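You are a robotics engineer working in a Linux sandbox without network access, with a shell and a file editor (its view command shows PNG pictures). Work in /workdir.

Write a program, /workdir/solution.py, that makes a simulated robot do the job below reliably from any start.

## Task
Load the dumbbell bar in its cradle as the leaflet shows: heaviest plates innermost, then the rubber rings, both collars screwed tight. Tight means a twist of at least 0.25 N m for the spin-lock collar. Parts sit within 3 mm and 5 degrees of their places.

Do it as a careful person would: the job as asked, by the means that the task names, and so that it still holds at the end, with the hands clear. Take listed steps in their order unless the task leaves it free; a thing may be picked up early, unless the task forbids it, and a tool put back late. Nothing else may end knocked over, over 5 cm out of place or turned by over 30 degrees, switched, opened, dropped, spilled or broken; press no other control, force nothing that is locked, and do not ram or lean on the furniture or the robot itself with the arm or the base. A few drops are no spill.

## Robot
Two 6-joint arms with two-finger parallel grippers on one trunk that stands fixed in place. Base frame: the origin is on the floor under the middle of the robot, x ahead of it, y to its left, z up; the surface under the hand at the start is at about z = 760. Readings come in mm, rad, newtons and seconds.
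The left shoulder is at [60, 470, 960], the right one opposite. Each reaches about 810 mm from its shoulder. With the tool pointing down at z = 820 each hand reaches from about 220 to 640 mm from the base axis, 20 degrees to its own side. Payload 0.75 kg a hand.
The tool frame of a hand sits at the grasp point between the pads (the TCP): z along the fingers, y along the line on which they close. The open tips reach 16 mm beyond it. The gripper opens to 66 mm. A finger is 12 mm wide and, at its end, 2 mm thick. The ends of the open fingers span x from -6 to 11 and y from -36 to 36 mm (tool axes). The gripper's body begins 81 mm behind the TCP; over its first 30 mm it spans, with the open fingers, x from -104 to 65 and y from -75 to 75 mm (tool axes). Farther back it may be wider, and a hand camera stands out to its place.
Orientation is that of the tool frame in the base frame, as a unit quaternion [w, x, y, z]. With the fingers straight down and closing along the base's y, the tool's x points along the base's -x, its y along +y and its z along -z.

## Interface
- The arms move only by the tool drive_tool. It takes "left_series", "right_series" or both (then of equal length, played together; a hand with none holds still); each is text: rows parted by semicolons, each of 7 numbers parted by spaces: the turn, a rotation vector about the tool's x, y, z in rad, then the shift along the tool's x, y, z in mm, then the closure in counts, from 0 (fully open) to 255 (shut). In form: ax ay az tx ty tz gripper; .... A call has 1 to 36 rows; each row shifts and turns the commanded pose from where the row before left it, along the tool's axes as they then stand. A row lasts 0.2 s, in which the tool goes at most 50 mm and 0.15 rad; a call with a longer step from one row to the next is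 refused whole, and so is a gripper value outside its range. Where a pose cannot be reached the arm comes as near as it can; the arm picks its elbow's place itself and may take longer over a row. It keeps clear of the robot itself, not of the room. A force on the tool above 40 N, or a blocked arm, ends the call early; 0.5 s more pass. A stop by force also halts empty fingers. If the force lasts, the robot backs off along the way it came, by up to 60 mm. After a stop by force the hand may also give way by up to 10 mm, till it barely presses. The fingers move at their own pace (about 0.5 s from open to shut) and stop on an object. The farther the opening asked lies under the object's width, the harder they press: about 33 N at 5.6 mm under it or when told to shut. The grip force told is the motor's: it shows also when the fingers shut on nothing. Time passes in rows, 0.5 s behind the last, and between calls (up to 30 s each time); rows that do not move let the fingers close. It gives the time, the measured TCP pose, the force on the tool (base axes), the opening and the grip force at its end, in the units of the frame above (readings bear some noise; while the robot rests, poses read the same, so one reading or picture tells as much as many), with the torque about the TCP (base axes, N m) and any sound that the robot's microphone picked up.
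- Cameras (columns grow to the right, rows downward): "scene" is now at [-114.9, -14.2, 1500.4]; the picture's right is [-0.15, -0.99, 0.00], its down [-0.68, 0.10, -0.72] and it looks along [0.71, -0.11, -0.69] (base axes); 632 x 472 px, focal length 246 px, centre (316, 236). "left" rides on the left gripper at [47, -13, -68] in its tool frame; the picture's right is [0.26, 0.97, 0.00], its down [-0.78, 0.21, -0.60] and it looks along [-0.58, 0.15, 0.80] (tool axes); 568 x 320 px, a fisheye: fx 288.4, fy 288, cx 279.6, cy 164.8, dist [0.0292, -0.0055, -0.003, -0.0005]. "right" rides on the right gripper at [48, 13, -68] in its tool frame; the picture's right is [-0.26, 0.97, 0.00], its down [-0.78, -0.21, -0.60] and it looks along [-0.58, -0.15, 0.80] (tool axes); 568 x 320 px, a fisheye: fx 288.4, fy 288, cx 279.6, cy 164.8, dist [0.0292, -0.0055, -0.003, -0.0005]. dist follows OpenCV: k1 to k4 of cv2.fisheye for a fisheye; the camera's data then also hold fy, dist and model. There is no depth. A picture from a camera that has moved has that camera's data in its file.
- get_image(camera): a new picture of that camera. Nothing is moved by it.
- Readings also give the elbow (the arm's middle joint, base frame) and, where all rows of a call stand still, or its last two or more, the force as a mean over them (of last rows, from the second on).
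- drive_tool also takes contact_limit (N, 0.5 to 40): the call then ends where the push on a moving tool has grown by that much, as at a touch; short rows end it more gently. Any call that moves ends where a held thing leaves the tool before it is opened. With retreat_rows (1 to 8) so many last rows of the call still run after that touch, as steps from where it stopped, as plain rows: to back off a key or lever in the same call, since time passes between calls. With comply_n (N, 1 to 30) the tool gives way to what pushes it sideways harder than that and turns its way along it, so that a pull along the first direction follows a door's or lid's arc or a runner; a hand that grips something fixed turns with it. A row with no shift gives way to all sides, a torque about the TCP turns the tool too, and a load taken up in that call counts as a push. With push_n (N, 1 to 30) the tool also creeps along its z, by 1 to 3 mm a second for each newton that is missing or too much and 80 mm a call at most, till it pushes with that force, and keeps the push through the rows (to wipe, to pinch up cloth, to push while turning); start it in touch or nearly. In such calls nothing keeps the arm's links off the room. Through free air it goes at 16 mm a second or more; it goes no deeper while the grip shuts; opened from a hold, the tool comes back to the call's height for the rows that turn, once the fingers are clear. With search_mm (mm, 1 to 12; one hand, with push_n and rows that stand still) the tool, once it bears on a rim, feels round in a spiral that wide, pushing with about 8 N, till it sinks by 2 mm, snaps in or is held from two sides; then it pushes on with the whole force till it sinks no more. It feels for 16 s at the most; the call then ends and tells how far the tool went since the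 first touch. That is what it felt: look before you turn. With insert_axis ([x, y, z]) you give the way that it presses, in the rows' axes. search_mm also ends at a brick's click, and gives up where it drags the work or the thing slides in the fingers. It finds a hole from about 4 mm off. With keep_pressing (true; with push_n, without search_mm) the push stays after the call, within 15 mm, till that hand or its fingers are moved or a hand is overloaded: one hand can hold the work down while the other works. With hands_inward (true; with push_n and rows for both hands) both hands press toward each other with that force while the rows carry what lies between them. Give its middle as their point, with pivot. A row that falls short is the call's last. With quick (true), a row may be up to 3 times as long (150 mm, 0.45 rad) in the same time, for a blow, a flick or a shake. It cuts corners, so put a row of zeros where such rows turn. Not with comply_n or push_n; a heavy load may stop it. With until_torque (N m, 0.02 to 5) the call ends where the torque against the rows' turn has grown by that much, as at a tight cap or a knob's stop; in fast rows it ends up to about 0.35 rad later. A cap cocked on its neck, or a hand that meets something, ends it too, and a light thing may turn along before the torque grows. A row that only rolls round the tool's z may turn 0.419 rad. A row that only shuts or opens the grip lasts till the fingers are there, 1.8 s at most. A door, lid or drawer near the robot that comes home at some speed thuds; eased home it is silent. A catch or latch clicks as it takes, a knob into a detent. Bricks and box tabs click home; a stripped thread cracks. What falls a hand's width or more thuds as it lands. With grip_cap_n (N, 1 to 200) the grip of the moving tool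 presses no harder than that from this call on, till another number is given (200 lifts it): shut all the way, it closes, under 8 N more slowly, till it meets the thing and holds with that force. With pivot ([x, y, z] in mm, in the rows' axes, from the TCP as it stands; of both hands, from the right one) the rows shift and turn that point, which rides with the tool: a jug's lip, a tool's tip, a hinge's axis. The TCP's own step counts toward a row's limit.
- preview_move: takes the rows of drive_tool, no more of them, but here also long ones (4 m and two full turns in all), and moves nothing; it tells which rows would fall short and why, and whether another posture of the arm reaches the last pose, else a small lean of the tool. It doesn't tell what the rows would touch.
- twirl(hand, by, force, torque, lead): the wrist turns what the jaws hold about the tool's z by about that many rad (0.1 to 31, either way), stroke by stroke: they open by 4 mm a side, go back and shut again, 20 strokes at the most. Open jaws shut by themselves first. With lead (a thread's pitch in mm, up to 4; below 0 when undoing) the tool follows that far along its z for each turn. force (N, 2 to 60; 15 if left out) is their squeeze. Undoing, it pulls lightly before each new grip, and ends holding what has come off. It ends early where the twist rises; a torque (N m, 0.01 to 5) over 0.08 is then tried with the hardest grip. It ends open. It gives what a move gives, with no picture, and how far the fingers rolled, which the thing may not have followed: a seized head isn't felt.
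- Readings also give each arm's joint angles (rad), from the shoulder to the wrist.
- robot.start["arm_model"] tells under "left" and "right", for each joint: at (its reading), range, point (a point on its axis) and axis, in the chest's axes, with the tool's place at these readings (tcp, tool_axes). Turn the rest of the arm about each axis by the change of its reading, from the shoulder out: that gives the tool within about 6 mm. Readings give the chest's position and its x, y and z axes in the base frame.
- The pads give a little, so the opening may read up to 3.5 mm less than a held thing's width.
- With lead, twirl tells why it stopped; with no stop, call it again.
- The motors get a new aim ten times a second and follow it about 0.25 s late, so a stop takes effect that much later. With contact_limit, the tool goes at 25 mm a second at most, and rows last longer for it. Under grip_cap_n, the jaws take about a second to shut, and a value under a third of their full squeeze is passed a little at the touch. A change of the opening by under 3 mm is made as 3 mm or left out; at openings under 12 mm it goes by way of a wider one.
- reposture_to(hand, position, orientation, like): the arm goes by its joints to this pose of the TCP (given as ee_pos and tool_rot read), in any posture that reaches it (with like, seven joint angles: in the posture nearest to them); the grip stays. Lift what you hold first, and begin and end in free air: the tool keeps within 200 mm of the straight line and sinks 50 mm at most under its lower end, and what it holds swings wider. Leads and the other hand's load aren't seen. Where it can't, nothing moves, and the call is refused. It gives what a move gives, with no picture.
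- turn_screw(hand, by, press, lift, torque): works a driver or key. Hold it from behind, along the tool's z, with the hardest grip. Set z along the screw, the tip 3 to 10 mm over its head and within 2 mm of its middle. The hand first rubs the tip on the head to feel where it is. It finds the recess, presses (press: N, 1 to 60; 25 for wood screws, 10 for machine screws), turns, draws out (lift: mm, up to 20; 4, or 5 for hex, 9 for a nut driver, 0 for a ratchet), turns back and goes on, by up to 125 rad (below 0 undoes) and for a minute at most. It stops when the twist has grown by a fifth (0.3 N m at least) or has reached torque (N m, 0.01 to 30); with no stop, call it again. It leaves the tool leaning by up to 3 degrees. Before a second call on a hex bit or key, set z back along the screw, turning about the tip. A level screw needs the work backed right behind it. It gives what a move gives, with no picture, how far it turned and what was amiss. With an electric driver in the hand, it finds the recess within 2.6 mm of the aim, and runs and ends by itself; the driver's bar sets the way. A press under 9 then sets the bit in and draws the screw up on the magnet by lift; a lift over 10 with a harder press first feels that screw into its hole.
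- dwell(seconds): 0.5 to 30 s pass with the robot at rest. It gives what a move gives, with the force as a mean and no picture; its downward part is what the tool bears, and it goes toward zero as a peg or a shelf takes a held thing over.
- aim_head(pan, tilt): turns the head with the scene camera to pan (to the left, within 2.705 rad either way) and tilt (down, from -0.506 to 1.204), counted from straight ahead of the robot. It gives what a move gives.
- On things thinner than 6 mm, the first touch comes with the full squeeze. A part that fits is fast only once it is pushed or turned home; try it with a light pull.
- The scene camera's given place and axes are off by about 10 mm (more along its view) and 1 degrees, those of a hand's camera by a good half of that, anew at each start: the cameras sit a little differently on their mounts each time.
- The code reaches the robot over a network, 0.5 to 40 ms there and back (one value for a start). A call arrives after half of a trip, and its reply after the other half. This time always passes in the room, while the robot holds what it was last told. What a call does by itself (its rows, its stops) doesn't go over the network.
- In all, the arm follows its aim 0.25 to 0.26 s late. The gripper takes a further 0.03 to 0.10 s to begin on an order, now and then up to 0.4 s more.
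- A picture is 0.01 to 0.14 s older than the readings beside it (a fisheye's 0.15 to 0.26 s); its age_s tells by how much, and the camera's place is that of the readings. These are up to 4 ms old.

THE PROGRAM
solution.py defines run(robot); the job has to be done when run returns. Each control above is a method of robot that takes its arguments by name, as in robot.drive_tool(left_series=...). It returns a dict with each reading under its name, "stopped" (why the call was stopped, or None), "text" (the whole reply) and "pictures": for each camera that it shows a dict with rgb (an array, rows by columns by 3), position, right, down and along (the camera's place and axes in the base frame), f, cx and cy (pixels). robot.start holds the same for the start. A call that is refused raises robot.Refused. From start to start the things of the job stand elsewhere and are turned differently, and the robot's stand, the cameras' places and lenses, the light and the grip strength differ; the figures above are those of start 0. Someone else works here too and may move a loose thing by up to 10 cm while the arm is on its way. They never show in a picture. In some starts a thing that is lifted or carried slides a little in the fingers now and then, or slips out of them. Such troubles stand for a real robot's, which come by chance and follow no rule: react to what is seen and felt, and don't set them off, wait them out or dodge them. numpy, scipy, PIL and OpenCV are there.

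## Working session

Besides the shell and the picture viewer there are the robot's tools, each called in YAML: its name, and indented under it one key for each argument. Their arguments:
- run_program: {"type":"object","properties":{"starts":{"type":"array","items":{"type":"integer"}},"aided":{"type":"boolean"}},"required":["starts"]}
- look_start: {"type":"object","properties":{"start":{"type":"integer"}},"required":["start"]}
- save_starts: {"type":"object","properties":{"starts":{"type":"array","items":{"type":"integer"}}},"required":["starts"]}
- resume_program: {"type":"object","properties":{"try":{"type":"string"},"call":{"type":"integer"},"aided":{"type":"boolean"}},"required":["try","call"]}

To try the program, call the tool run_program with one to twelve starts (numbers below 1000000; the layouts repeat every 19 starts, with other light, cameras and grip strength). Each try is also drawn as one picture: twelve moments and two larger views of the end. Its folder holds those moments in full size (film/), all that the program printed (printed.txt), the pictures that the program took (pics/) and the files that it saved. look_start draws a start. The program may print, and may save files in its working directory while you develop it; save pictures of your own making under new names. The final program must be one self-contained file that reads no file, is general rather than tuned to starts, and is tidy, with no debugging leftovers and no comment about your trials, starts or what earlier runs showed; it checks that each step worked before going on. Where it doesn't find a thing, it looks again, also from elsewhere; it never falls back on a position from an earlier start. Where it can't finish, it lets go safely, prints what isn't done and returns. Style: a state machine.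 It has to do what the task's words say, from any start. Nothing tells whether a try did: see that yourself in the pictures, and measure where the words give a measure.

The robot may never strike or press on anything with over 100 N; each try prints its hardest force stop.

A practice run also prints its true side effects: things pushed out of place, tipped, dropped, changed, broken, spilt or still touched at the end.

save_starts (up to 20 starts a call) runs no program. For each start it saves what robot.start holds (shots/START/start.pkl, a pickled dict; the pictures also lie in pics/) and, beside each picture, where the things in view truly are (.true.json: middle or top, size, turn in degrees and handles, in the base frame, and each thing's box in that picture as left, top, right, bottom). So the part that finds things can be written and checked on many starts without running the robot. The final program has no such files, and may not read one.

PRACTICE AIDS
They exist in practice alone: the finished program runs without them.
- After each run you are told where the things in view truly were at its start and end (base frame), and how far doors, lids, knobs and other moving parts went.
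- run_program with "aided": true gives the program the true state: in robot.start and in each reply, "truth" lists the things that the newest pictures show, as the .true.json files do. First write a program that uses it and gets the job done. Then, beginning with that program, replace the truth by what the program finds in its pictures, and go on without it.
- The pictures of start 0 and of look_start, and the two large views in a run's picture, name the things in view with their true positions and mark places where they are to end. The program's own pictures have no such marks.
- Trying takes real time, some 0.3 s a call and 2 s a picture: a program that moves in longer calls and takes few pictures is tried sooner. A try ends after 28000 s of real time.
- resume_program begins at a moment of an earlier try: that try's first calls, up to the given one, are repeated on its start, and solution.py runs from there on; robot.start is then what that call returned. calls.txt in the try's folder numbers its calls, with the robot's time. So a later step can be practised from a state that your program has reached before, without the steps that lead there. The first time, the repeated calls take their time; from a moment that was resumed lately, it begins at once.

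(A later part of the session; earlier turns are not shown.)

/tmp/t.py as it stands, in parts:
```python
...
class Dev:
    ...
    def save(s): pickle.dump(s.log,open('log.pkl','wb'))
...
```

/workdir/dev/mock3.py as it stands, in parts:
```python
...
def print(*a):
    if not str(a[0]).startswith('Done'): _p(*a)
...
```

run_program:
  starts: [2000,2001,2002,2003,2004,2005,2006,2007,2008,2009,2010,2011]
  aided: false

```text
start 2000: the program ran to its end; ended at 1593 s after 1190 calls; force stops 1, the hardest at 40 N; side effects: none; picture: runs/036_start2000/film.png
truly, at the start (base frame, mm): change plate middle [305.0, 385.0, 815.0], turned 88.0 degrees; change plate middle [305.0, 293.0, 833.0], turned 87.0 degrees; rubber ring middle [305.0, 247.0, 794.0], turned 88.0 degrees; change plate middle [305.0, 201.0, 803.0], turned 88.0 degrees; change plate middle [305.0, 155.0, 825.0], turned 88.0 degrees; change plate middle [305.0, -15.0, 825.0], turned 172.0 degrees; rubber ring middle [305.0, -61.0, 794.0], turned 172.0 degrees; change plate middle [305.0, -107.0, 803.0], turned 172.0 degrees; change plate middle [305.0, -153.0, 833.0], turned 170.0 degrees; change plate middle [305.0, -245.0, 815.0], turned 172.0 degrees; spin-lock collar middle [305.0, 339.0, 796.0], turned -89.0 degrees; spin-lock collar middle [305.0, -199.0, 796.0], turned -91.0 degrees; plate holder middle [308.0, 270.0, 797.0], turned -90.0 degrees; plate holder middle [308.0, -130.0, 797.0], turned -90.0 degrees; dumbbell bar middle [475.0, 70.0, 850.0], turned -90.0 degrees; loading cradle middle [475.0, 70.0, 812.0], turned -90.0 degrees
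truly, at the end (base frame, mm): change plate middle [475.0, 165.0, 849.0], turned 180.0 degrees; change plate middle [475.0, 145.0, 849.0], turned 0.0 degrees; rubber ring middle [476.0, 183.0, 849.0], turned 180.0 degrees; change plate middle [475.0, 175.0, 849.0], turned 180.0 degrees; change plate middle [475.0, 155.0, 849.0], turned 0.0 degrees; change plate middle [474.0, -25.0, 849.0], turned 180.0 degrees; rubber ring middle [474.0, -52.0, 849.0], turned 0.0 degrees; change plate middle [474.0, -45.0, 849.0], turned 180.0 degrees; change plate middle [475.0, -15.0, 849.0], turned 0.0 degrees; change plate middle [474.0, -35.0, 849.0], turned 180.0 degrees; spin-lock collar middle [476.0, 195.0, 850.0], turned 0.0 degrees; spin-lock collar middle [474.0, -65.0, 850.0], turned 180.0 degrees; plate holder middle [308.0, 270.0, 797.0], turned -90.0 degrees; table box left latch middle [587.0, -327.0, 879.0], turned to 148.0 degrees (shut 0.0, open 150.0); teal t-shirt middle [348.0, -635.0, 790.0], its own corners (two of the hem, then the upper outer ends) [[271.0, -615.0, 762.0], [337.0, -664.0, 765.0], [336.0, -721.0, 761.0], [293.0, -546.0, 761.0]], the middle of its top edge [447.0, -660.0, 769.0], 18% lying open; plate holder middle [308.0, -131.0, 797.0], turned -90.0 degrees
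truly, parts that move: table box left latch turns from 0 (shut) to 150 (open) degrees: 148 at the start, 148 to 148 on the way, 148 at the end
Trouble in screw: the left arm was stopped: stopped in row 3 (left hand): the force on the tool passed its limit at 40 N (the readings are from after the stop); the commanded pose is now the measured one
Done: the bar is loaded and both collars are tight.

start 2001: the program ran to its end; ended at 1585 s after 1201 calls; force stops 0; side effects: none; picture: runs/036_start2001/film.png
truly, at the start (base frame, mm): change plate middle [305.0, 385.0, 815.0], turned 88.0 degrees; change plate middle [305.0, 293.0, 833.0], turned 87.0 degrees; rubber ring middle [305.0, 247.0, 794.0], turned 88.0 degrees; change plate middle [305.0, 201.0, 803.0], turned 88.0 degrees; change plate middle [305.0, 155.0, 825.0], turned 88.0 degrees; change plate middle [294.0, -12.0, 825.0], turned 175.0 degrees; rubber ring middle [296.0, -58.0, 794.0], turned 175.0 degrees; change plate middle [298.0, -104.0, 803.0], turned 175.0 degrees; change plate middle [301.0, -150.0, 833.0], turned 173.0 degrees; change plate middle [305.0, -242.0, 815.0], turned 175.0 degrees; spin-lock collar middle [305.0, 339.0, 796.0], turned -89.0 degrees; spin-lock collar middle [303.0, -195.0, 796.0], turned -88.0 degrees; dumbbell bar middle [475.0, 70.0, 850.0], turned -90.0 degrees; plate holder middle [303.0, -127.0, 797.0], turned -87.0 degrees; loading cradle middle [475.0, 70.0, 812.0], turned -90.0 degrees; plate holder middle [308.0, 270.0, 797.0], turned -90.0 degrees
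truly, at the end (base frame, mm): change plate middle [476.0, 168.0, 849.0], turned 179.0 degrees; change plate middle [476.0, 148.0, 849.0], turned 179.0 degrees; rubber ring middle [476.0, 186.0, 849.0], turned -1.0 degrees; change plate middle [476.0, 178.0, 849.0], turned -1.0 degrees; change plate middle [476.0, 158.0, 849.0], turned -1.0 degrees; change plate middle [474.0, -22.0, 849.0], turned -1.0 degrees; change plate middle [473.0, -42.0, 849.0], turned -1.0 degrees; change plate middle [474.0, -12.0, 849.0], turned 179.0 degrees; change plate middle [474.0, -32.0, 849.0], turned -1.0 degrees; spin-lock collar middle [476.0, 198.0, 850.0], turned 179.0 degrees; spin-lock collar middle [473.0, -62.0, 850.0], turned 179.0 degrees; plate holder middle [308.0, 270.0, 797.0], turned -90.0 degrees; table box left latch middle [587.0, -327.0, 879.0], turned to 148.0 degrees (shut 0.0, open 150.0); teal t-shirt middle [348.0, -635.0, 790.0], its own corners (two of the hem, then the upper outer ends) [[271.0, -615.0, 762.0], [337.0, -664.0, 765.0], [336.0, -721.0, 761.0], [293.0, -546.0, 761.0]], the middle of its top edge [447.0, -660.0, 769.0], 18% lying open; storage box middle [590.0, -500.0, 840.0], turned -89.0 degrees; plate holder middle [302.0, -127.0, 797.0], turned -87.0 degrees
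truly, parts that move: table box left latch turns from 0 (shut) to 150 (open) degrees: 148 at the start, 148 to 148 on the way, 148 at the end
Done: the bar is loaded and both collars are tight.

start 2002: the program ran to its end; ended at 1640 s after 1267 calls; force stops 0; side effects: none; picture: runs/036_start2002/film.png
truly, at the start (base frame, mm): change plate middle [297.0, 388.0, 815.0], turned 89.0 degrees; change plate middle [300.0, 296.0, 833.0], turned 88.0 degrees; rubber ring middle [301.0, 250.0, 794.0], turned 89.0 degrees; change plate middle [302.0, 204.0, 803.0], turned 89.0 degrees; change plate middle [303.0, 158.0, 825.0], turned 88.0 degrees; change plate middle [305.0, -15.0, 825.0], turned 172.0 degrees; rubber ring middle [305.0, -61.0, 794.0], turned 172.0 degrees; change plate middle [305.0, -107.0, 803.0], turned 172.0 degrees; change plate middle [305.0, -153.0, 833.0], turned 170.0 degrees; change plate middle [305.0, -245.0, 815.0], turned 172.0 degrees; spin-lock collar middle [298.0, 342.0, 796.0], turned -87.0 degrees; spin-lock collar middle [305.0, -199.0, 796.0], turned -91.0 degrees; plate holder middle [308.0, -130.0, 797.0], turned -90.0 degrees; plate holder middle [303.0, 273.0, 797.0], turned -88.0 degrees; dumbbell bar middle [475.0, 70.0, 850.0], turned -90.0 degrees; loading cradle middle [475.0, 70.0, 812.0], turned -90.0 degrees
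truly, at the end (base frame, mm): change plate middle [475.0, 168.0, 849.0], turned 179.0 degrees; change plate middle [475.0, 148.0, 849.0], turned 179.0 degrees; rubber ring middle [476.0, 185.0, 849.0], turned -1.0 degrees; change plate middle [475.0, 178.0, 849.0], turned -1.0 degrees; change plate middle [475.0, 158.0, 849.0], turned -1.0 degrees; change plate middle [473.0, -22.0, 849.0], turned 179.0 degrees; change plate middle [473.0, -42.0, 849.0], turned 179.0 degrees; change plate middle [474.0, -12.0, 849.0], turned 179.0 degrees; change plate middle [474.0, -32.0, 849.0], turned -1.0 degrees; spin-lock collar middle [476.0, 198.0, 850.0], turned 179.0 degrees; spin-lock collar middle [473.0, -62.0, 850.0], turned 179.0 degrees; plate holder middle [303.0, 273.0, 797.0], turned -88.0 degrees; table box left latch middle [587.0, -327.0, 879.0], turned to 148.0 degrees (shut 0.0, open 150.0); teal t-shirt middle [348.0, -636.0, 790.0], its own corners (two of the hem, then the upper outer ends) [[271.0, -615.0, 762.0], [337.0, -664.0, 765.0], [336.0, -721.0, 761.0], [293.0, -546.0, 761.0]], the middle of its top edge [447.0, -660.0, 769.0], 18% lying open; plate holder middle [308.0, -131.0, 797.0], turned -90.0 degrees; storage box middle [590.0, -500.0, 840.0], turned -89.0 degrees
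truly, parts that move: table box left latch turns from 0 (shut) to 150 (open) degrees: 148 at the start, 148 to 148 on the way, 148 at the end
Trouble in lift: the collar has slid in the fingers
Done: the bar is loaded and both collars are tight.

start 2003: the program ran to its end; ended at 1576 s after 1224 calls; force stops 0; side effects: none; picture: runs/036_start2003/film.png
truly, at the start (base frame, mm): change plate middle [305.0, 385.0, 815.0], turned 88.0 degrees; change plate middle [305.0, 293.0, 833.0], turned 87.0 degrees; rubber ring middle [305.0, 247.0, 794.0], turned 88.0 degrees; change plate middle [305.0, 201.0, 803.0], turned 88.0 degrees; change plate middle [305.0, 155.0, 825.0], turned 88.0 degrees; change plate middle [302.0, -15.0, 825.0], turned 172.0 degrees; rubber ring middle [301.0, -61.0, 794.0], turned 172.0 degrees; change plate middle [301.0, -107.0, 803.0], turned 172.0 degrees; change plate middle [301.0, -153.0, 833.0], turned 170.0 degrees; change plate middle [300.0, -245.0, 815.0], turned 172.0 degrees; spin-lock collar middle [305.0, 339.0, 796.0], turned -89.0 degrees; spin-lock collar middle [301.0, -199.0, 796.0], turned -91.0 degrees; dumbbell bar middle [475.0, 70.0, 850.0], turned -90.0 degrees; plate holder middle [304.0, -130.0, 797.0], turned -90.0 degrees; plate holder middle [308.0, 270.0, 797.0], turned -90.0 degrees; loading cradle middle [475.0, 70.0, 812.0], turned -90.0 degrees
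truly, at the end (base frame, mm): change plate middle [475.0, 168.0, 849.0], turned 180.0 degrees; change plate middle [475.0, 148.0, 849.0], turned 0.0 degrees; rubber ring middle [475.0, 185.0, 849.0], turned 0.0 degrees; change plate middle [475.0, 178.0, 849.0], turned 0.0 degrees; change plate middle [475.0, 158.0, 849.0], turned 0.0 degrees; change plate middle [473.0, -22.0, 849.0], turned 179.0 degrees; change plate middle [473.0, -42.0, 849.0], turned 180.0 degrees; change plate middle [474.0, -12.0, 849.0], turned 179.0 degrees; change plate middle [473.0, -32.0, 849.0], turned 180.0 degrees; spin-lock collar middle [475.0, 198.0, 850.0], turned 180.0 degrees; spin-lock collar middle [473.0, -62.0, 850.0], turned 180.0 degrees; plate holder middle [308.0, 270.0, 797.0], turned -90.0 degrees; table box left latch middle [587.0, -327.0, 879.0], turned to 148.0 degrees (shut 0.0, open 150.0); teal t-shirt middle [348.0, -636.0, 790.0], its own corners (two of the hem, then the upper outer ends) [[271.0, -615.0, 762.0], [337.0, -664.0, 765.0], [336.0, -721.0, 761.0], [293.0, -546.0, 761.0]], the middle of its top edge [447.0, -660.0, 769.0], 18% lying open; storage box middle [590.0, -500.0, 840.0], turned -89.0 degrees; plate holder middle [304.0, -131.0, 797.0], turned -90.0 degrees
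truly, parts that move: table box left latch turns from 0 (shut) to 150 (open) degrees: 148 at the start, 148 to 148 on the way, 148 at the end
Done: the bar is loaded and both collars are tight.

start 2004: the program ran to its end; ended at 1591 s after 1238 calls; force stops 0; side effects: none; picture: runs/036_start2004/film.png
truly, at the start (base frame, mm): change plate middle [355.0, 335.0, 815.0], turned 88.0 degrees; change plate middle [355.0, 243.0, 833.0], turned 87.0 degrees; rubber ring middle [355.0, 197.0, 794.0], turned 88.0 degrees; change plate middle [355.0, 151.0, 803.0], turned 88.0 degrees; change plate middle [355.0, 105.0, 825.0], turned 88.0 degrees; change plate middle [351.0, -64.0, 825.0], turned 172.0 degrees; rubber ring middle [351.0, -110.0, 794.0], turned 172.0 degrees; change plate middle [351.0, -156.0, 803.0], turned 172.0 degrees; change plate middle [351.0, -202.0, 833.0], turned 170.0 degrees; change plate middle [351.0, -294.0, 815.0], turned 172.0 degrees; spin-lock collar middle [355.0, 289.0, 796.0], turned -89.0 degrees; spin-lock collar middle [351.0, -248.0, 796.0], turned -91.0 degrees; plate holder middle [354.0, -179.0, 797.0], turned -90.0 degrees; dumbbell bar middle [525.0, 20.0, 850.0], turned -90.0 degrees; plate holder middle [358.0, 220.0, 797.0], turned -90.0 degrees; loading cradle middle [525.0, 20.0, 812.0], turned -90.0 degrees
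truly, at the end (base frame, mm): change plate middle [527.0, 119.0, 849.0], turned 179.0 degrees; change plate middle [526.0, 99.0, 849.0], turned -1.0 degrees; rubber ring middle [527.0, 137.0, 849.0], turned 179.0 degrees; change plate middle [527.0, 129.0, 849.0], turned 179.0 degrees; change plate middle [526.0, 109.0, 849.0], turned -1.0 degrees; change plate middle [524.0, -71.0, 849.0], turned 179.0 degrees; change plate middle [524.0, -91.0, 849.0], turned 179.0 degrees; change plate middle [524.0, -61.0, 849.0], turned 179.0 degrees; change plate middle [523.0, -81.0, 849.0], turned -1.0 degrees; spin-lock collar middle [527.0, 149.0, 850.0], turned 179.0 degrees; spin-lock collar middle [523.0, -110.0, 850.0], turned 179.0 degrees; plate holder middle [358.0, 220.0, 797.0], turned -90.0 degrees; plate holder middle [354.0, -179.0, 797.0], turned -90.0 degrees; table box left latch middle [637.0, -377.0, 879.0], turned to 148.0 degrees (shut 0.0, open 150.0); teal t-shirt middle [398.0, -685.0, 790.0], its own corners (two of the hem, then the upper outer ends) [[321.0, -665.0, 762.0], [387.0, -714.0, 765.0], [386.0, -771.0, 761.0], [343.0, -596.0, 761.0]], the middle of its top edge [497.0, -710.0, 769.0], 18% lying open; storage box middle [640.0, -550.0, 840.0], turned -89.0 degrees
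truly, parts that move: table box left latch turns from 0 (shut) to 150 (open) degrees: 148 at the start, 148 to 148 on the way, 148 at the end
Done: the bar is loaded and both collars are tight.

start 2005: the program ran to its end; ended at 1619 s after 1220 calls; force stops 0; side effects: none; picture: runs/036_start2005/film.png
truly, at the start (base frame, mm): change plate middle [355.0, 335.0, 815.0], turned 88.0 degrees; change plate middle [355.0, 243.0, 833.0], turned 87.0 degrees; rubber ring middle [355.0, 197.0, 794.0], turned 88.0 degrees; change plate middle [355.0, 151.0, 803.0], turned 88.0 degrees; change plate middle [355.0, 105.0, 825.0], turned 88.0 degrees; change plate middle [355.0, -65.0, 825.0], turned 172.0 degrees; rubber ring middle [355.0, -111.0, 794.0], turned 172.0 degrees; change plate middle [355.0, -157.0, 803.0], turned 172.0 degrees; change plate middle [355.0, -203.0, 833.0], turned 170.0 degrees; change plate middle [355.0, -295.0, 815.0], turned 172.0 degrees; spin-lock collar middle [355.0, 289.0, 796.0], turned -89.0 degrees; spin-lock collar middle [355.0, -249.0, 796.0], turned -91.0 degrees; plate holder middle [358.0, 220.0, 797.0], turned -90.0 degrees; plate holder middle [358.0, -180.0, 797.0], turned -90.0 degrees; dumbbell bar middle [525.0, 20.0, 850.0], turned -90.0 degrees; loading cradle middle [525.0, 20.0, 812.0], turned -90.0 degrees
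truly, at the end (base frame, mm): change plate middle [526.0, 118.0, 849.0], turned 179.0 degrees; change plate middle [525.0, 98.0, 849.0], turned -1.0 degrees; rubber ring middle [526.0, 136.0, 849.0], turned -1.0 degrees; change plate middle [526.0, 128.0, 849.0], turned -1.0 degrees; change plate middle [526.0, 108.0, 849.0], turned -1.0 degrees; change plate middle [523.0, -72.0, 849.0], turned 179.0 degrees; change plate middle [523.0, -92.0, 849.0], turned 179.0 degrees; change plate middle [524.0, -62.0, 849.0], turned 179.0 degrees; change plate middle [523.0, -82.0, 849.0], turned 179.0 degrees; spin-lock collar middle [526.0, 148.0, 850.0], turned 179.0 degrees; spin-lock collar middle [523.0, -111.0, 850.0], turned 179.0 degrees; plate holder middle [358.0, 220.0, 797.0], turned -90.0 degrees; plate holder middle [358.0, -181.0, 797.0], turned -90.0 degrees; table box left latch middle [637.0, -377.0, 879.0], turned to 148.0 degrees (shut 0.0, open 150.0); teal t-shirt middle [398.0, -686.0, 790.0], its own corners (two of the hem, then the upper outer ends) [[321.0, -665.0, 762.0], [387.0, -714.0, 765.0], [386.0, -771.0, 761.0], [343.0, -596.0, 761.0]], the middle of its top edge [497.0, -710.0, 769.0], 18% lying open; storage box middle [640.0, -550.0, 840.0], turned -89.0 degrees
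truly, parts that move: table box left latch turns from 0 (shut) to 150 (open) degrees: 148 at the start, 148 to 148 on the way, 148 at the end
Trouble in carry: the right arm was stopped: stopped in row 3 (right hand): the held thing left the tool; the commanded pose is now the measured one
Done: the bar is loaded and both collars are tight.

start 2006: the program ran to its end; ended at 1610 s after 1225 calls; force stops 0; side effects: none; picture: runs/036_start2006/film.png
truly, at the start (base frame, mm): change plate middle [305.0, 485.0, 815.0], turned 88.0 degrees; change plate middle [305.0, 393.0, 833.0], turned 87.0 degrees; rubber ring middle [305.0, 347.0, 794.0], turned 88.0 degrees; change plate middle [305.0, 301.0, 803.0], turned 88.0 degrees; change plate middle [305.0, 255.0, 825.0], turned 88.0 degrees; change plate middle [305.0, 85.0, 825.0], turned 172.0 degrees; rubber ring middle [305.0, 39.0, 794.0], turned 172.0 degrees; change plate middle [305.0, -7.0, 803.0], turned 172.0 degrees; change plate middle [305.0, -53.0, 833.0], turned 170.0 degrees; change plate middle [305.0, -145.0, 815.0], turned 172.0 degrees; spin-lock collar middle [305.0, 439.0, 796.0], turned -89.0 degrees; spin-lock collar middle [305.0, -99.0, 796.0], turned -91.0 degrees; teal t-shirt middle [348.0, -535.0, 790.0], its own corners (two of the hem, then the upper outer ends) [[271.0, -515.0, 762.0], [337.0, -564.0, 765.0], [336.0, -621.0, 761.0], [293.0, -446.0, 761.0]], the middle of its top edge [447.0, -560.0, 769.0], 18% lying open; table box right latch middle [593.0, -573.0, 879.0], turned to 148.0 degrees (shut 0.0, open 150.0); storage box middle [590.0, -400.0, 840.0], turned -89.0 degrees; table box left latch middle [587.0, -227.0, 879.0], turned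 to 148.0 degrees (shut 0.0, open 150.0)
truly, at the end (base frame, mm): change plate middle [475.0, 267.0, 849.0], turned 179.0 degrees; change plate middle [475.0, 247.0, 849.0], turned 179.0 degrees; rubber ring middle [475.0, 285.0, 849.0], turned 179.0 degrees; change plate middle [475.0, 277.0, 849.0], turned 179.0 degrees; change plate middle [475.0, 257.0, 849.0], turned -1.0 degrees; change plate middle [473.0, 77.0, 849.0], turned -1.0 degrees; rubber ring middle [473.0, 50.0, 849.0], turned -1.0 degrees; change plate middle [473.0, 57.0, 849.0], turned -1.0 degrees; change plate middle [473.0, 87.0, 849.0], turned -1.0 degrees; change plate middle [473.0, 67.0, 849.0], turned -1.0 degrees; spin-lock collar middle [475.0, 297.0, 850.0], turned 179.0 degrees; spin-lock collar middle [472.0, 37.0, 850.0], turned 179.0 degrees; plate holder middle [308.0, 370.0, 797.0], turned -90.0 degrees; teal t-shirt middle [348.0, -535.0, 790.0], its own corners (two of the hem, then the upper outer ends) [[271.0, -515.0, 762.0], [337.0, -564.0, 765.0], [336.0, -621.0, 761.0], [293.0, -446.0, 761.0]], the middle of its top edge [447.0, -560.0, 769.0], 18% lying open; dumbbell bar middle [474.0, 167.0, 850.0], turned -91.0 degrees; storage box middle [590.0, -400.0, 840.0], turned -89.0 degrees
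truly, parts that move: table box right latch turns from 0 (shut) to 150 (open) degrees: 148 at the start, 148 to 148 on the way, 148 at the end; table box left latch turns from 0 (shut) to 150 (open) degrees: 148 at the start, 148 to 148 on the way, 148 at the end
Done: the bar is loaded and both collars are tight.

start 2007: the program ran to its end; ended at 1574 s after 1178 calls; force stops 0; side effects: none; picture: runs/036_start2007/film.png
truly, at the start (base frame, mm): change plate middle [292.0, 385.0, 815.0], turned 88.0 degrees; change plate middle [294.0, 293.0, 833.0], turned 88.0 degrees; rubber ring middle [295.0, 247.0, 794.0], turned 89.0 degrees; change plate middle [297.0, 201.0, 803.0], turned 89.0 degrees; change plate middle [298.0, 155.0, 825.0], turned 88.0 degrees; change plate middle [295.0, -17.0, 825.0], turned 175.0 degrees; rubber ring middle [297.0, -63.0, 794.0], turned 174.0 degrees; change plate middle [299.0, -109.0, 803.0], turned 175.0 degrees; change plate middle [301.0, -154.0, 833.0], turned 172.0 degrees; change plate middle [305.0, -246.0, 815.0], turned 175.0 degrees; spin-lock collar middle [293.0, 339.0, 796.0], turned -87.0 degrees; spin-lock collar middle [303.0, -200.0, 796.0], turned -89.0 degrees; plate holder middle [298.0, 270.0, 797.0], turned -88.0 degrees; plate holder middle [303.0, -131.0, 797.0], turned -88.0 degrees; dumbbell bar middle [475.0, 70.0, 850.0], turned -90.0 degrees; loading cradle middle [475.0, 70.0, 812.0], turned -90.0 degrees
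truly, at the end (base frame, mm): change plate middle [476.0, 167.0, 849.0], turned 179.0 degrees; change plate middle [475.0, 147.0, 849.0], turned -1.0 degrees; rubber ring middle [476.0, 185.0, 849.0], turned 179.0 degrees; change plate middle [476.0, 177.0, 849.0], turned 179.0 degrees; change plate middle [475.0, 157.0, 849.0], turned -1.0 degrees; change plate middle [474.0, -23.0, 849.0], turned 179.0 degrees; rubber ring middle [473.0, -50.0, 849.0], turned 179.0 degrees; change plate middle [473.0, -43.0, 849.0], turned 179.0 degrees; change plate middle [474.0, -13.0, 849.0], turned -1.0 degrees; change plate middle [473.0, -33.0, 849.0], turned 179.0 degrees; spin-lock collar middle [476.0, 197.0, 850.0], turned 179.0 degrees; spin-lock collar middle [473.0, -63.0, 850.0], turned 179.0 degrees; plate holder middle [298.0, 270.0, 797.0], turned -88.0 degrees; table box left latch middle [587.0, -327.0, 879.0], turned to 148.0 degrees (shut 0.0, open 150.0); teal t-shirt middle [348.0, -636.0, 790.0], its own corners (two of the hem, then the upper outer ends) [[271.0, -615.0, 762.0], [337.0, -664.0, 765.0], [336.0, -721.0, 761.0], [293.0, -546.0, 761.0]], the middle of its top edge [447.0, -660.0, 769.0], 18% lying open; storage box middle [590.0, -500.0, 840.0], turned -89.0 degrees
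truly, parts that move: table box left latch turns from 0 (shut) to 150 (open) degrees: 148 at the start, 148 to 148 on the way, 148 at the end
Trouble in lift: the right arm was stopped: stopped in row 5 (right hand): the held thing left the tool; the commanded pose is now the measured one
Done: the bar is loaded and both collars are tight.

start 2008: the program ran to its end; ended at 1560 s after 1226 calls; force stops 0; side effects: none; picture: runs/036_start2008/film.png
truly, at the start (base frame, mm): change plate middle [295.0, 227.0, 815.0], turned 87.0 degrees; change plate middle [294.0, 135.0, 833.0], turned 87.0 degrees; rubber ring middle [294.0, 89.0, 794.0], turned 87.0 degrees; change plate middle [293.0, 43.0, 803.0], turned 87.0 degrees; change plate middle [293.0, -3.0, 825.0], turned 87.0 degrees; change plate middle [305.0, -165.0, 825.0], turned 172.0 degrees; rubber ring middle [305.0, -211.0, 794.0], turned 172.0 degrees; change plate middle [305.0, -257.0, 803.0], turned 172.0 degrees; change plate middle [305.0, -303.0, 833.0], turned 170.0 degrees; change plate middle [305.0, -395.0, 815.0], turned 172.0 degrees; spin-lock collar middle [295.0, 181.0, 796.0], turned -90.0 degrees; spin-lock collar middle [305.0, -349.0, 796.0], turned -91.0 degrees; dumbbell bar middle [475.0, -80.0, 850.0], turned -90.0 degrees; plate holder middle [308.0, -280.0, 797.0], turned -90.0 degrees; table box left latch middle [587.0, -477.0, 879.0], turned to 148.0 degrees (shut 0.0, open 150.0); plate holder middle [297.0, 112.0, 797.0], turned -91.0 degrees
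truly, at the end (base frame, mm): change plate middle [472.0, 16.0, 849.0], turned 0.0 degrees; change plate middle [472.0, -4.0, 849.0], turned 0.0 degrees; rubber ring middle [472.0, 34.0, 849.0], turned -180.0 degrees; change plate middle [472.0, 26.0, 849.0], turned 0.0 degrees; change plate middle [472.0, 6.0, 849.0], turned 0.0 degrees; change plate middle [473.0, -174.0, 849.0], turned -180.0 degrees; change plate middle [473.0, -194.0, 849.0], turned -180.0 degrees; change plate middle [473.0, -164.0, 849.0], turned -180.0 degrees; change plate middle [473.0, -184.0, 849.0], turned 0.0 degrees; spin-lock collar middle [472.0, 46.0, 850.0], turned -180.0 degrees; spin-lock collar middle [473.0, -214.0, 850.0], turned -180.0 degrees; plate holder middle [308.0, -282.0, 797.0], turned -90.0 degrees; table box left latch middle [587.0, -477.0, 879.0], turned to 148.0 degrees (shut 0.0, open 150.0); plate holder middle [297.0, 114.0, 797.0], turned -91.0 degrees; dumbbell bar middle [473.0, -84.0, 850.0], turned -90.0 degrees
truly, parts that move: table box left latch turns from 0 (shut) to 150 (open) degrees: 148 at the start, 148 to 148 on the way, 148 at the end
Done: the bar is loaded and both collars are tight.

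start 2009: the program ran to its end; ended at 1575 s after 1215 calls; force stops 0; side effects: none; picture: runs/036_start2009/film.png
truly, at the start (base frame, mm): change plate middle [305.0, 235.0, 815.0], turned 88.0 degrees; change plate middle [305.0, 143.0, 833.0], turned 87.0 degrees; rubber ring middle [305.0, 97.0, 794.0], turned 88.0 degrees; change plate middle [305.0, 51.0, 803.0], turned 88.0 degrees; change plate middle [305.0, 5.0, 825.0], turned 88.0 degrees; change plate middle [305.0, -165.0, 825.0], turned 172.0 degrees; rubber ring middle [305.0, -211.0, 794.0], turned 172.0 degrees; change plate middle [305.0, -257.0, 803.0], turned 172.0 degrees; change plate middle [305.0, -303.0, 833.0], turned 170.0 degrees; change plate middle [305.0, -395.0, 815.0], turned 172.0 degrees; spin-lock collar middle [305.0, 189.0, 796.0], turned -89.0 degrees; spin-lock collar middle [305.0, -349.0, 796.0], turned -91.0 degrees; table box left latch middle [587.0, -477.0, 879.0], turned to 148.0 degrees (shut 0.0, open 150.0); plate holder middle [308.0, 120.0, 797.0], turned -90.0 degrees; dumbbell bar middle [475.0, -80.0, 850.0], turned -90.0 degrees; plate holder middle [308.0, -280.0, 797.0], turned -90.0 degrees
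truly, at the end (base frame, mm): change plate middle [476.0, 20.0, 849.0], turned 179.0 degrees; change plate middle [476.0, 0.0, 849.0], turned -1.0 degrees; rubber ring middle [476.0, 38.0, 849.0], turned -1.0 degrees; change plate middle [476.0, 30.0, 849.0], turned 179.0 degrees; change plate middle [476.0, 10.0, 849.0], turned 179.0 degrees; change plate middle [474.0, -170.0, 849.0], turned -1.0 degrees; change plate middle [473.0, -190.0, 849.0], turned 179.0 degrees; change plate middle [474.0, -160.0, 849.0], turned -1.0 degrees; change plate middle [474.0, -180.0, 849.0], turned -1.0 degrees; spin-lock collar middle [477.0, 50.0, 850.0], turned 179.0 degrees; spin-lock collar middle [473.0, -210.0, 850.0], turned 179.0 degrees; plate holder middle [308.0, -280.0, 797.0], turned -90.0 degrees; table box left latch middle [587.0, -477.0, 879.0], turned to 148.0 degrees (shut 0.0, open 150.0); plate holder middle [308.0, 120.0, 797.0], turned -90.0 degrees; dumbbell bar middle [475.0, -80.0, 850.0], turned -91.0 degrees
truly, parts that move: table box left latch turns from 0 (shut) to 150 (open) degrees: 148 at the start, 148 to 148 on the way, 148 at the end
Done: the bar is loaded and both collars are tight.

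start 2010: the program ran to its end; ended at 1652 s after 1268 calls; force stops 0; side effects: none; picture: runs/036_start2010/film.png
truly, at the start (base frame, mm): change plate middle [353.0, 330.0, 815.0], turned 87.0 degrees; change plate middle [350.0, 238.0, 833.0], turned 86.0 degrees; rubber ring middle [348.0, 192.0, 794.0], turned 87.0 degrees; change plate middle [347.0, 146.0, 803.0], turned 87.0 degrees; change plate middle [345.0, 100.0, 825.0], turned 86.0 degrees; change plate middle [351.0, -65.0, 825.0], turned 170.0 degrees; rubber ring middle [349.0, -111.0, 794.0], turned 170.0 degrees; change plate middle [347.0, -157.0, 803.0], turned 170.0 degrees; change plate middle [345.0, -203.0, 833.0], turned 167.0 degrees; change plate middle [341.0, -294.0, 815.0], turned 170.0 degrees; spin-lock collar middle [352.0, 284.0, 796.0], turned -92.0 degrees; spin-lock collar middle [343.0, -248.0, 796.0], turned -93.0 degrees; plate holder middle [349.0, -180.0, 797.0], turned -92.0 degrees; plate holder middle [352.0, 215.0, 797.0], turned -92.0 degrees; dumbbell bar middle [525.0, 20.0, 850.0], turned -90.0 degrees; loading cradle middle [525.0, 20.0, 812.0], turned -90.0 degrees
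truly, at the end (base frame, mm): change plate middle [525.0, 117.0, 849.0], turned 179.0 degrees; change plate middle [525.0, 97.0, 849.0], turned -1.0 degrees; rubber ring middle [525.0, 135.0, 849.0], turned -1.0 degrees; change plate middle [525.0, 127.0, 849.0], turned -1.0 degrees; change plate middle [525.0, 107.0, 849.0], turned -1.0 degrees; change plate middle [523.0, -73.0, 849.0], turned 179.0 degrees; change plate middle [523.0, -93.0, 849.0], turned 179.0 degrees; change plate middle [523.0, -63.0, 849.0], turned 179.0 degrees; change plate middle [523.0, -83.0, 849.0], turned 0.0 degrees; spin-lock collar middle [525.0, 147.0, 850.0], turned 179.0 degrees; spin-lock collar middle [523.0, -113.0, 850.0], turned 179.0 degrees; plate holder middle [352.0, 215.0, 797.0], turned -92.0 degrees; plate holder middle [349.0, -181.0, 797.0], turned -92.0 degrees; table box left latch middle [637.0, -377.0, 879.0], turned to 148.0 degrees (shut 0.0, open 150.0); teal t-shirt middle [398.0, -686.0, 790.0], its own corners (two of the hem, then the upper outer ends) [[321.0, -665.0, 762.0], [387.0, -714.0, 765.0], [386.0, -771.0, 761.0], [343.0, -596.0, 761.0]], the middle of its top edge [497.0, -710.0, 769.0], 18% lying open; storage box middle [640.0, -550.0, 840.0], turned -89.0 degrees
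truly, parts that move: table box left latch turns from 0 (shut) to 150 (open) degrees: 148 at the start, 148 to 148 on the way, 148 at the end
Done: the bar is loaded and both collars are tight.

start 2011: the program ran to its end; ended at 1644 s after 1287 calls; force stops 0; side effects: none; picture: runs/036_start2011/film.png
truly, at the start (base frame, mm): change plate middle [355.0, 335.0, 815.0], turned 88.0 degrees; change plate middle [355.0, 243.0, 833.0], turned 87.0 degrees; rubber ring middle [355.0, 197.0, 794.0], turned 88.0 degrees; change plate middle [355.0, 151.0, 803.0], turned 88.0 degrees; change plate middle [355.0, 105.0, 825.0], turned 88.0 degrees; change plate middle [355.0, -65.0, 825.0], turned 172.0 degrees; rubber ring middle [355.0, -111.0, 794.0], turned 172.0 degrees; change plate middle [355.0, -157.0, 803.0], turned 172.0 degrees; change plate middle [355.0, -203.0, 833.0], turned 170.0 degrees; change plate middle [355.0, -295.0, 815.0], turned 172.0 degrees; spin-lock collar middle [355.0, 289.0, 796.0], turned -89.0 degrees; spin-lock collar middle [355.0, -249.0, 796.0], turned -91.0 degrees; plate holder middle [358.0, 220.0, 797.0], turned -90.0 degrees; plate holder middle [358.0, -180.0, 797.0], turned -90.0 degrees; dumbbell bar middle [525.0, 20.0, 850.0], turned -90.0 degrees; loading cradle middle [525.0, 20.0, 812.0], turned -90.0 degrees
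truly, at the end (base frame, mm): change plate middle [525.0, 119.0, 849.0], turned 180.0 degrees; change plate middle [524.0, 99.0, 849.0], turned 180.0 degrees; rubber ring middle [525.0, 137.0, 849.0], turned 180.0 degrees; change plate middle [525.0, 129.0, 849.0], turned 180.0 degrees; change plate middle [524.0, 109.0, 849.0], turned 0.0 degrees; change plate middle [524.0, -71.0, 849.0], turned 0.0 degrees; change plate middle [523.0, -91.0, 849.0], turned 180.0 degrees; change plate middle [524.0, -61.0, 849.0], turned 180.0 degrees; change plate middle [524.0, -81.0, 849.0], turned 0.0 degrees; spin-lock collar middle [525.0, 149.0, 850.0], turned 180.0 degrees; spin-lock collar middle [524.0, -111.0, 850.0], turned 180.0 degrees; plate holder middle [358.0, 220.0, 797.0], turned -90.0 degrees; plate holder middle [358.0, -180.0, 797.0], turned -90.0 degrees; table box left latch middle [637.0, -377.0, 879.0], turned to 148.0 degrees (shut 0.0, open 150.0); teal t-shirt middle [398.0, -685.0, 790.0], its own corners (two of the hem, then the upper outer ends) [[321.0, -665.0, 762.0], [387.0, -714.0, 765.0], [386.0, -771.0, 761.0], [343.0, -596.0, 761.0]], the middle of its top edge [497.0, -710.0, 769.0], 18% lying open; storage box middle [640.0, -550.0, 840.0], turned -89.0 degrees
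truly, parts that move: table box left latch turns from 0 (shut) to 150 (open) degrees: 148 at the start, 148 to 148 on the way, 148 at the end
Trouble in lift: the collar has slid in the fingers
Done: the bar is loaded and both collars are tight.
```

View /workdir/runs/036_start2005/film.png

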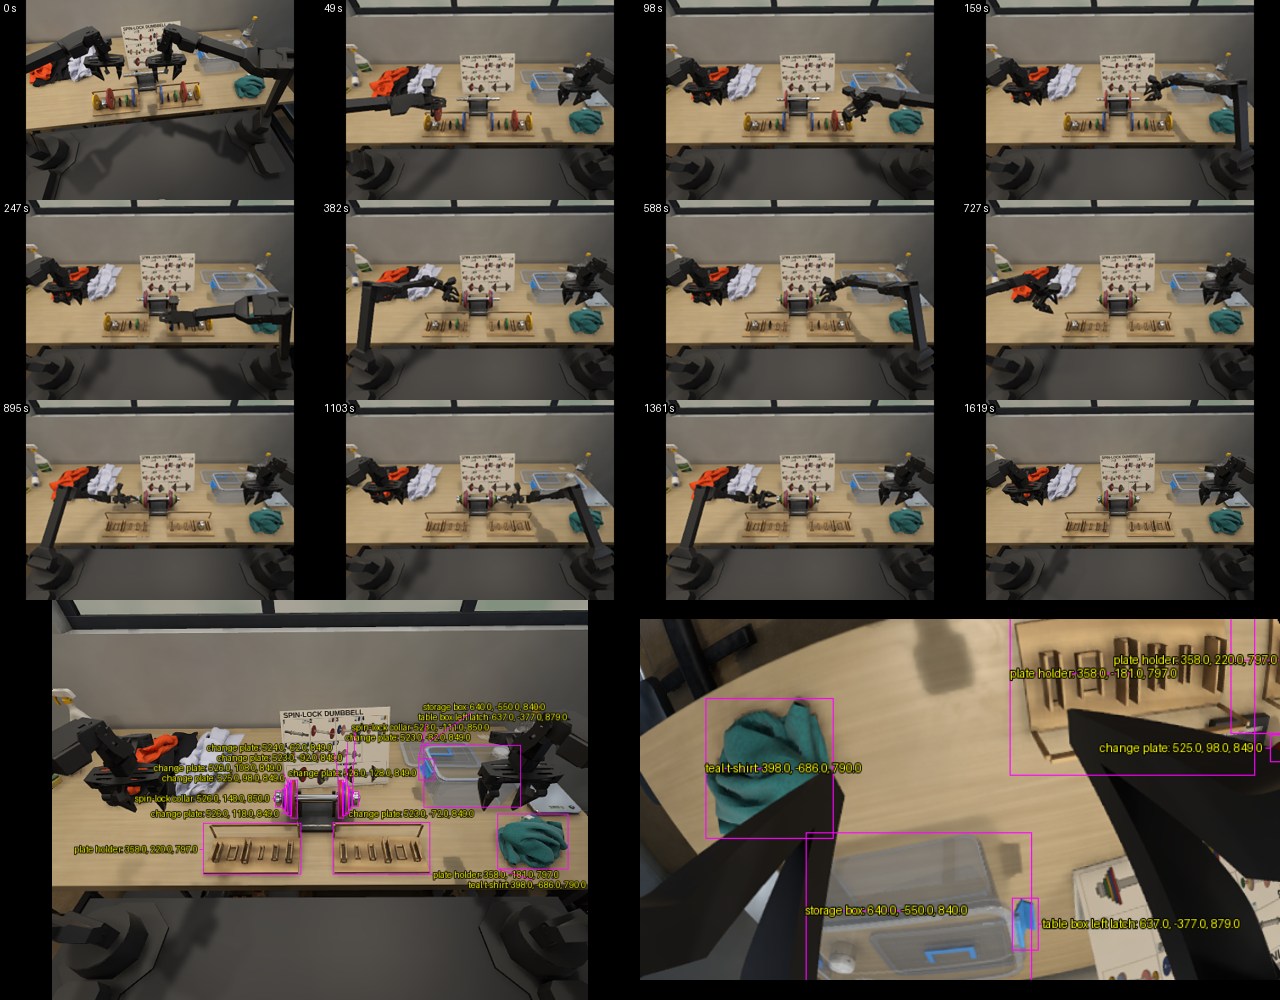

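```bash
cd /workdir; ls runs/036_start2005 runs/036_start2005/film; ls runs/036_start2005/pics | tail -4; tail -5 runs/036_start2005/calls.txt | cut -c1-250; cmp solution.py dev/sol_final_a.py
```

```text
runs/036_start2005:
calls.txt
film
film.png
pics
printed.txt
solution.py

runs/036_start2005/film:
00_0s.png
01_49s.png
02_98s.png
03_159s.png
04_247s.png
05_382s.png
06_588s.png
07_727s.png
08_895s.png
09_1103s.png
10_1361s.png
11_1619s.png
957_right.json
957_right.png
993_right.json
993_right.png
1216 1607.8 s get_image
1217 1609.4 s drive_tool
1218 1613.6 s drive_tool
1219 1615.2 s drive_tool
1220 1619.2 s drive_tool
```

```bash
cd /workdir && python3 - <<'EOF'
import glob,re,os
from PIL import Image,ImageDraw
rows=[]
for s in range(2000,2012):
    d=f'runs/036_start{s}'
    ps=sorted(glob.glob(d+'/pics/*_right.png'),key=lambda p:int(os.path.basename(p).split('_')[0]))
    # find the pictures of take_collar (side view): ~ 14 before the last
    rows.append((s,ps))
    print(s,len(ps),[os.path.basename(p).split('_')[0] for p in ps[-18:]])
EOF
head -c 1500 runs/036_start2001/calls.txt; grep -c . runs/036_start2001/printed.txt
```

```text
2000 75 ['744', '746', '750', '755', '757', '761', '779', '782', '785', '787', '793', '831', '874', '912', '955', '996', '1035', '1047']
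2001 75 ['764', '766', '770', '775', '777', '779', '796', '799', '802', '806', '808', '849', '887', '928', '968', '1007', '1042', '1070']
2002 75 ['826', '828', '833', '838', '840', '846', '874', '877', '879', '881', '884', '922', '967', '1005', '1043', '1079', '1122', '1134']
2003 75 ['785', '787', '796', '801', '803', '805', '827', '830', '832', '834', '840', '880', '921', '960', '999', '1034', '1079', '1091']
2004 77 ['789', '792', '799', '804', '806', '809', '831', '834', '837', '840', '844', '884', '923', '965', '1010', '1047', '1087', '1099']
2005 79 ['779', '781', '786', '792', '794', '796', '813', '816', '819', '821', '823', '868', '912', '957', '993', '1037', '1076', '1091']
2006 78 ['794', '796', '800', '805', '807', '811', '834', '837', '840', '843', '847', '889', '930', '968', '1012', '1053', '1096', '1109']
2007 80 ['741', '743', '747', '753', '755', '758', '777', '780', '784', '787', '789', '828', '868', '902', '939', '980', '1023', '1038']
2008 74 ['787', '789', '793', '798', '800', '802', '818', '821', '824', '826', '828', '867', '910', '947', '981', '1020', '1066', '1080']
2009 74 ['771', '773', '777', '782', '784', '788', '806', '809', '812', '814', '820', '858', '896', '937', '977', '1020', '1063', '1076']
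2010 74 ['801', '803', '809', '815', '817', '823', '848', '851', '854', '858', '862', '902', '946', '986', '1029', '1072', '1110', '1126']
2011 81 ['819', '821', '825', '830', '832', '839', '860', '863', '865', '871', '877', '918', '955', '996', '1039', '1087', '1132', '1144']
1 0.8 s reposture_to
2 2.7 s drive_tool
3 4.2 s drive_tool
4 4.3 s get_image
5 8.0 s drive_tool
6 8.0 s get_image
7 11.1 s drive_tool
8 11.1 s get_image
9 13.3 s reposture_to
10 16.2 s drive_tool
11 17.8 s drive_tool
12 17.8 s get_image
13 21.3 s drive_tool
14 21.3 s get_image
15 24.8 s drive_tool
16 24.8 s get_image
17 27.8 s aim_head
18 27.9 s get_image
19 32.1 s drive_tool
20 32.1 s get_image
21 36.9 s drive_tool
22 36.9 s get_image
23 40.2 s drive_tool
24 40.2 s get_image
25 41.7 s drive_tool
26 43.5 s drive_tool
27 43.5 s get_image
28 44.6 s drive_tool
29 45.5 s drive_tool
30 46.4 s drive_tool
31 48.4 s drive_tool
32 49.9 s drive_tool
33 49.9 s get_image
34 51.6 s drive_tool
35 53.9 s drive_tool
36 55.7 s drive_tool
37 56.8 s drive_tool
38 56.8 s get_image
39 59.6 s drive_tool
40 59.6 s get_image
41 61.2 s drive_tool
42 61.2 s get_image
43 62.2 s drive_tool
44 62.9 s drive_tool
45 63.6 s drive_tool
46 64.4 s drive_tool
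47 65.1 s drive_tool
48 65.8 s drive_tool
49 66.6 s drive_tool
50 67.3 s drive_tool
51 68.0 s drive_tool
52 68.8 s drive_tool
53 69.5 s drive_tool
54 70.3 s drive_tool
55 71.0 s drive_tool
56 71.8 s drive_tool
57 72.7 s drive_tool
58 73.6 s drive_tool
59 75.2 s drive_tool
60 77.1 s drive_tool
61 78.4 s drive_tool
62 83.6 s drive_tool
63 85.0 s drive_tool
64 85.0 s get_image
65 87.9 s drive_tool
66 88.8 s drive_tool
67 89.7 s drive_tool
68 90.5 s drive_tool
69 91.2 s drive_tool
70 91.9 s drive_tool
71 92.7 s drive_tool
72 94.4 s drive_tool
73 94.4 s get_ima1
```

```bash
cd /workdir && python3 - <<'EOF'
import glob,re,os
from PIL import Image,ImageDraw
sheet=Image.new('RGB',(4*330,3*260))
for i,s in enumerate(range(2000,2012)):
    d=f'runs/036_start{s}'
    ps=sorted(glob.glob(d+'/pics/*_right.png'),key=lambda p:int(os.path.basename(p).split('_')[0]))
    im=Image.open(ps[-12]).convert('RGB').crop((160,20,380,193)).resize((330,260),Image.LANCZOS)
    ImageDraw.Draw(im).text((4,4),f'{s} {os.path.basename(ps[-12])}',fill=(255,0,255))
    sheet.paste(im,(i%4*330,i//4*260))
sheet.save('view/rings.png')
EOF
```

```text
(no output)
```

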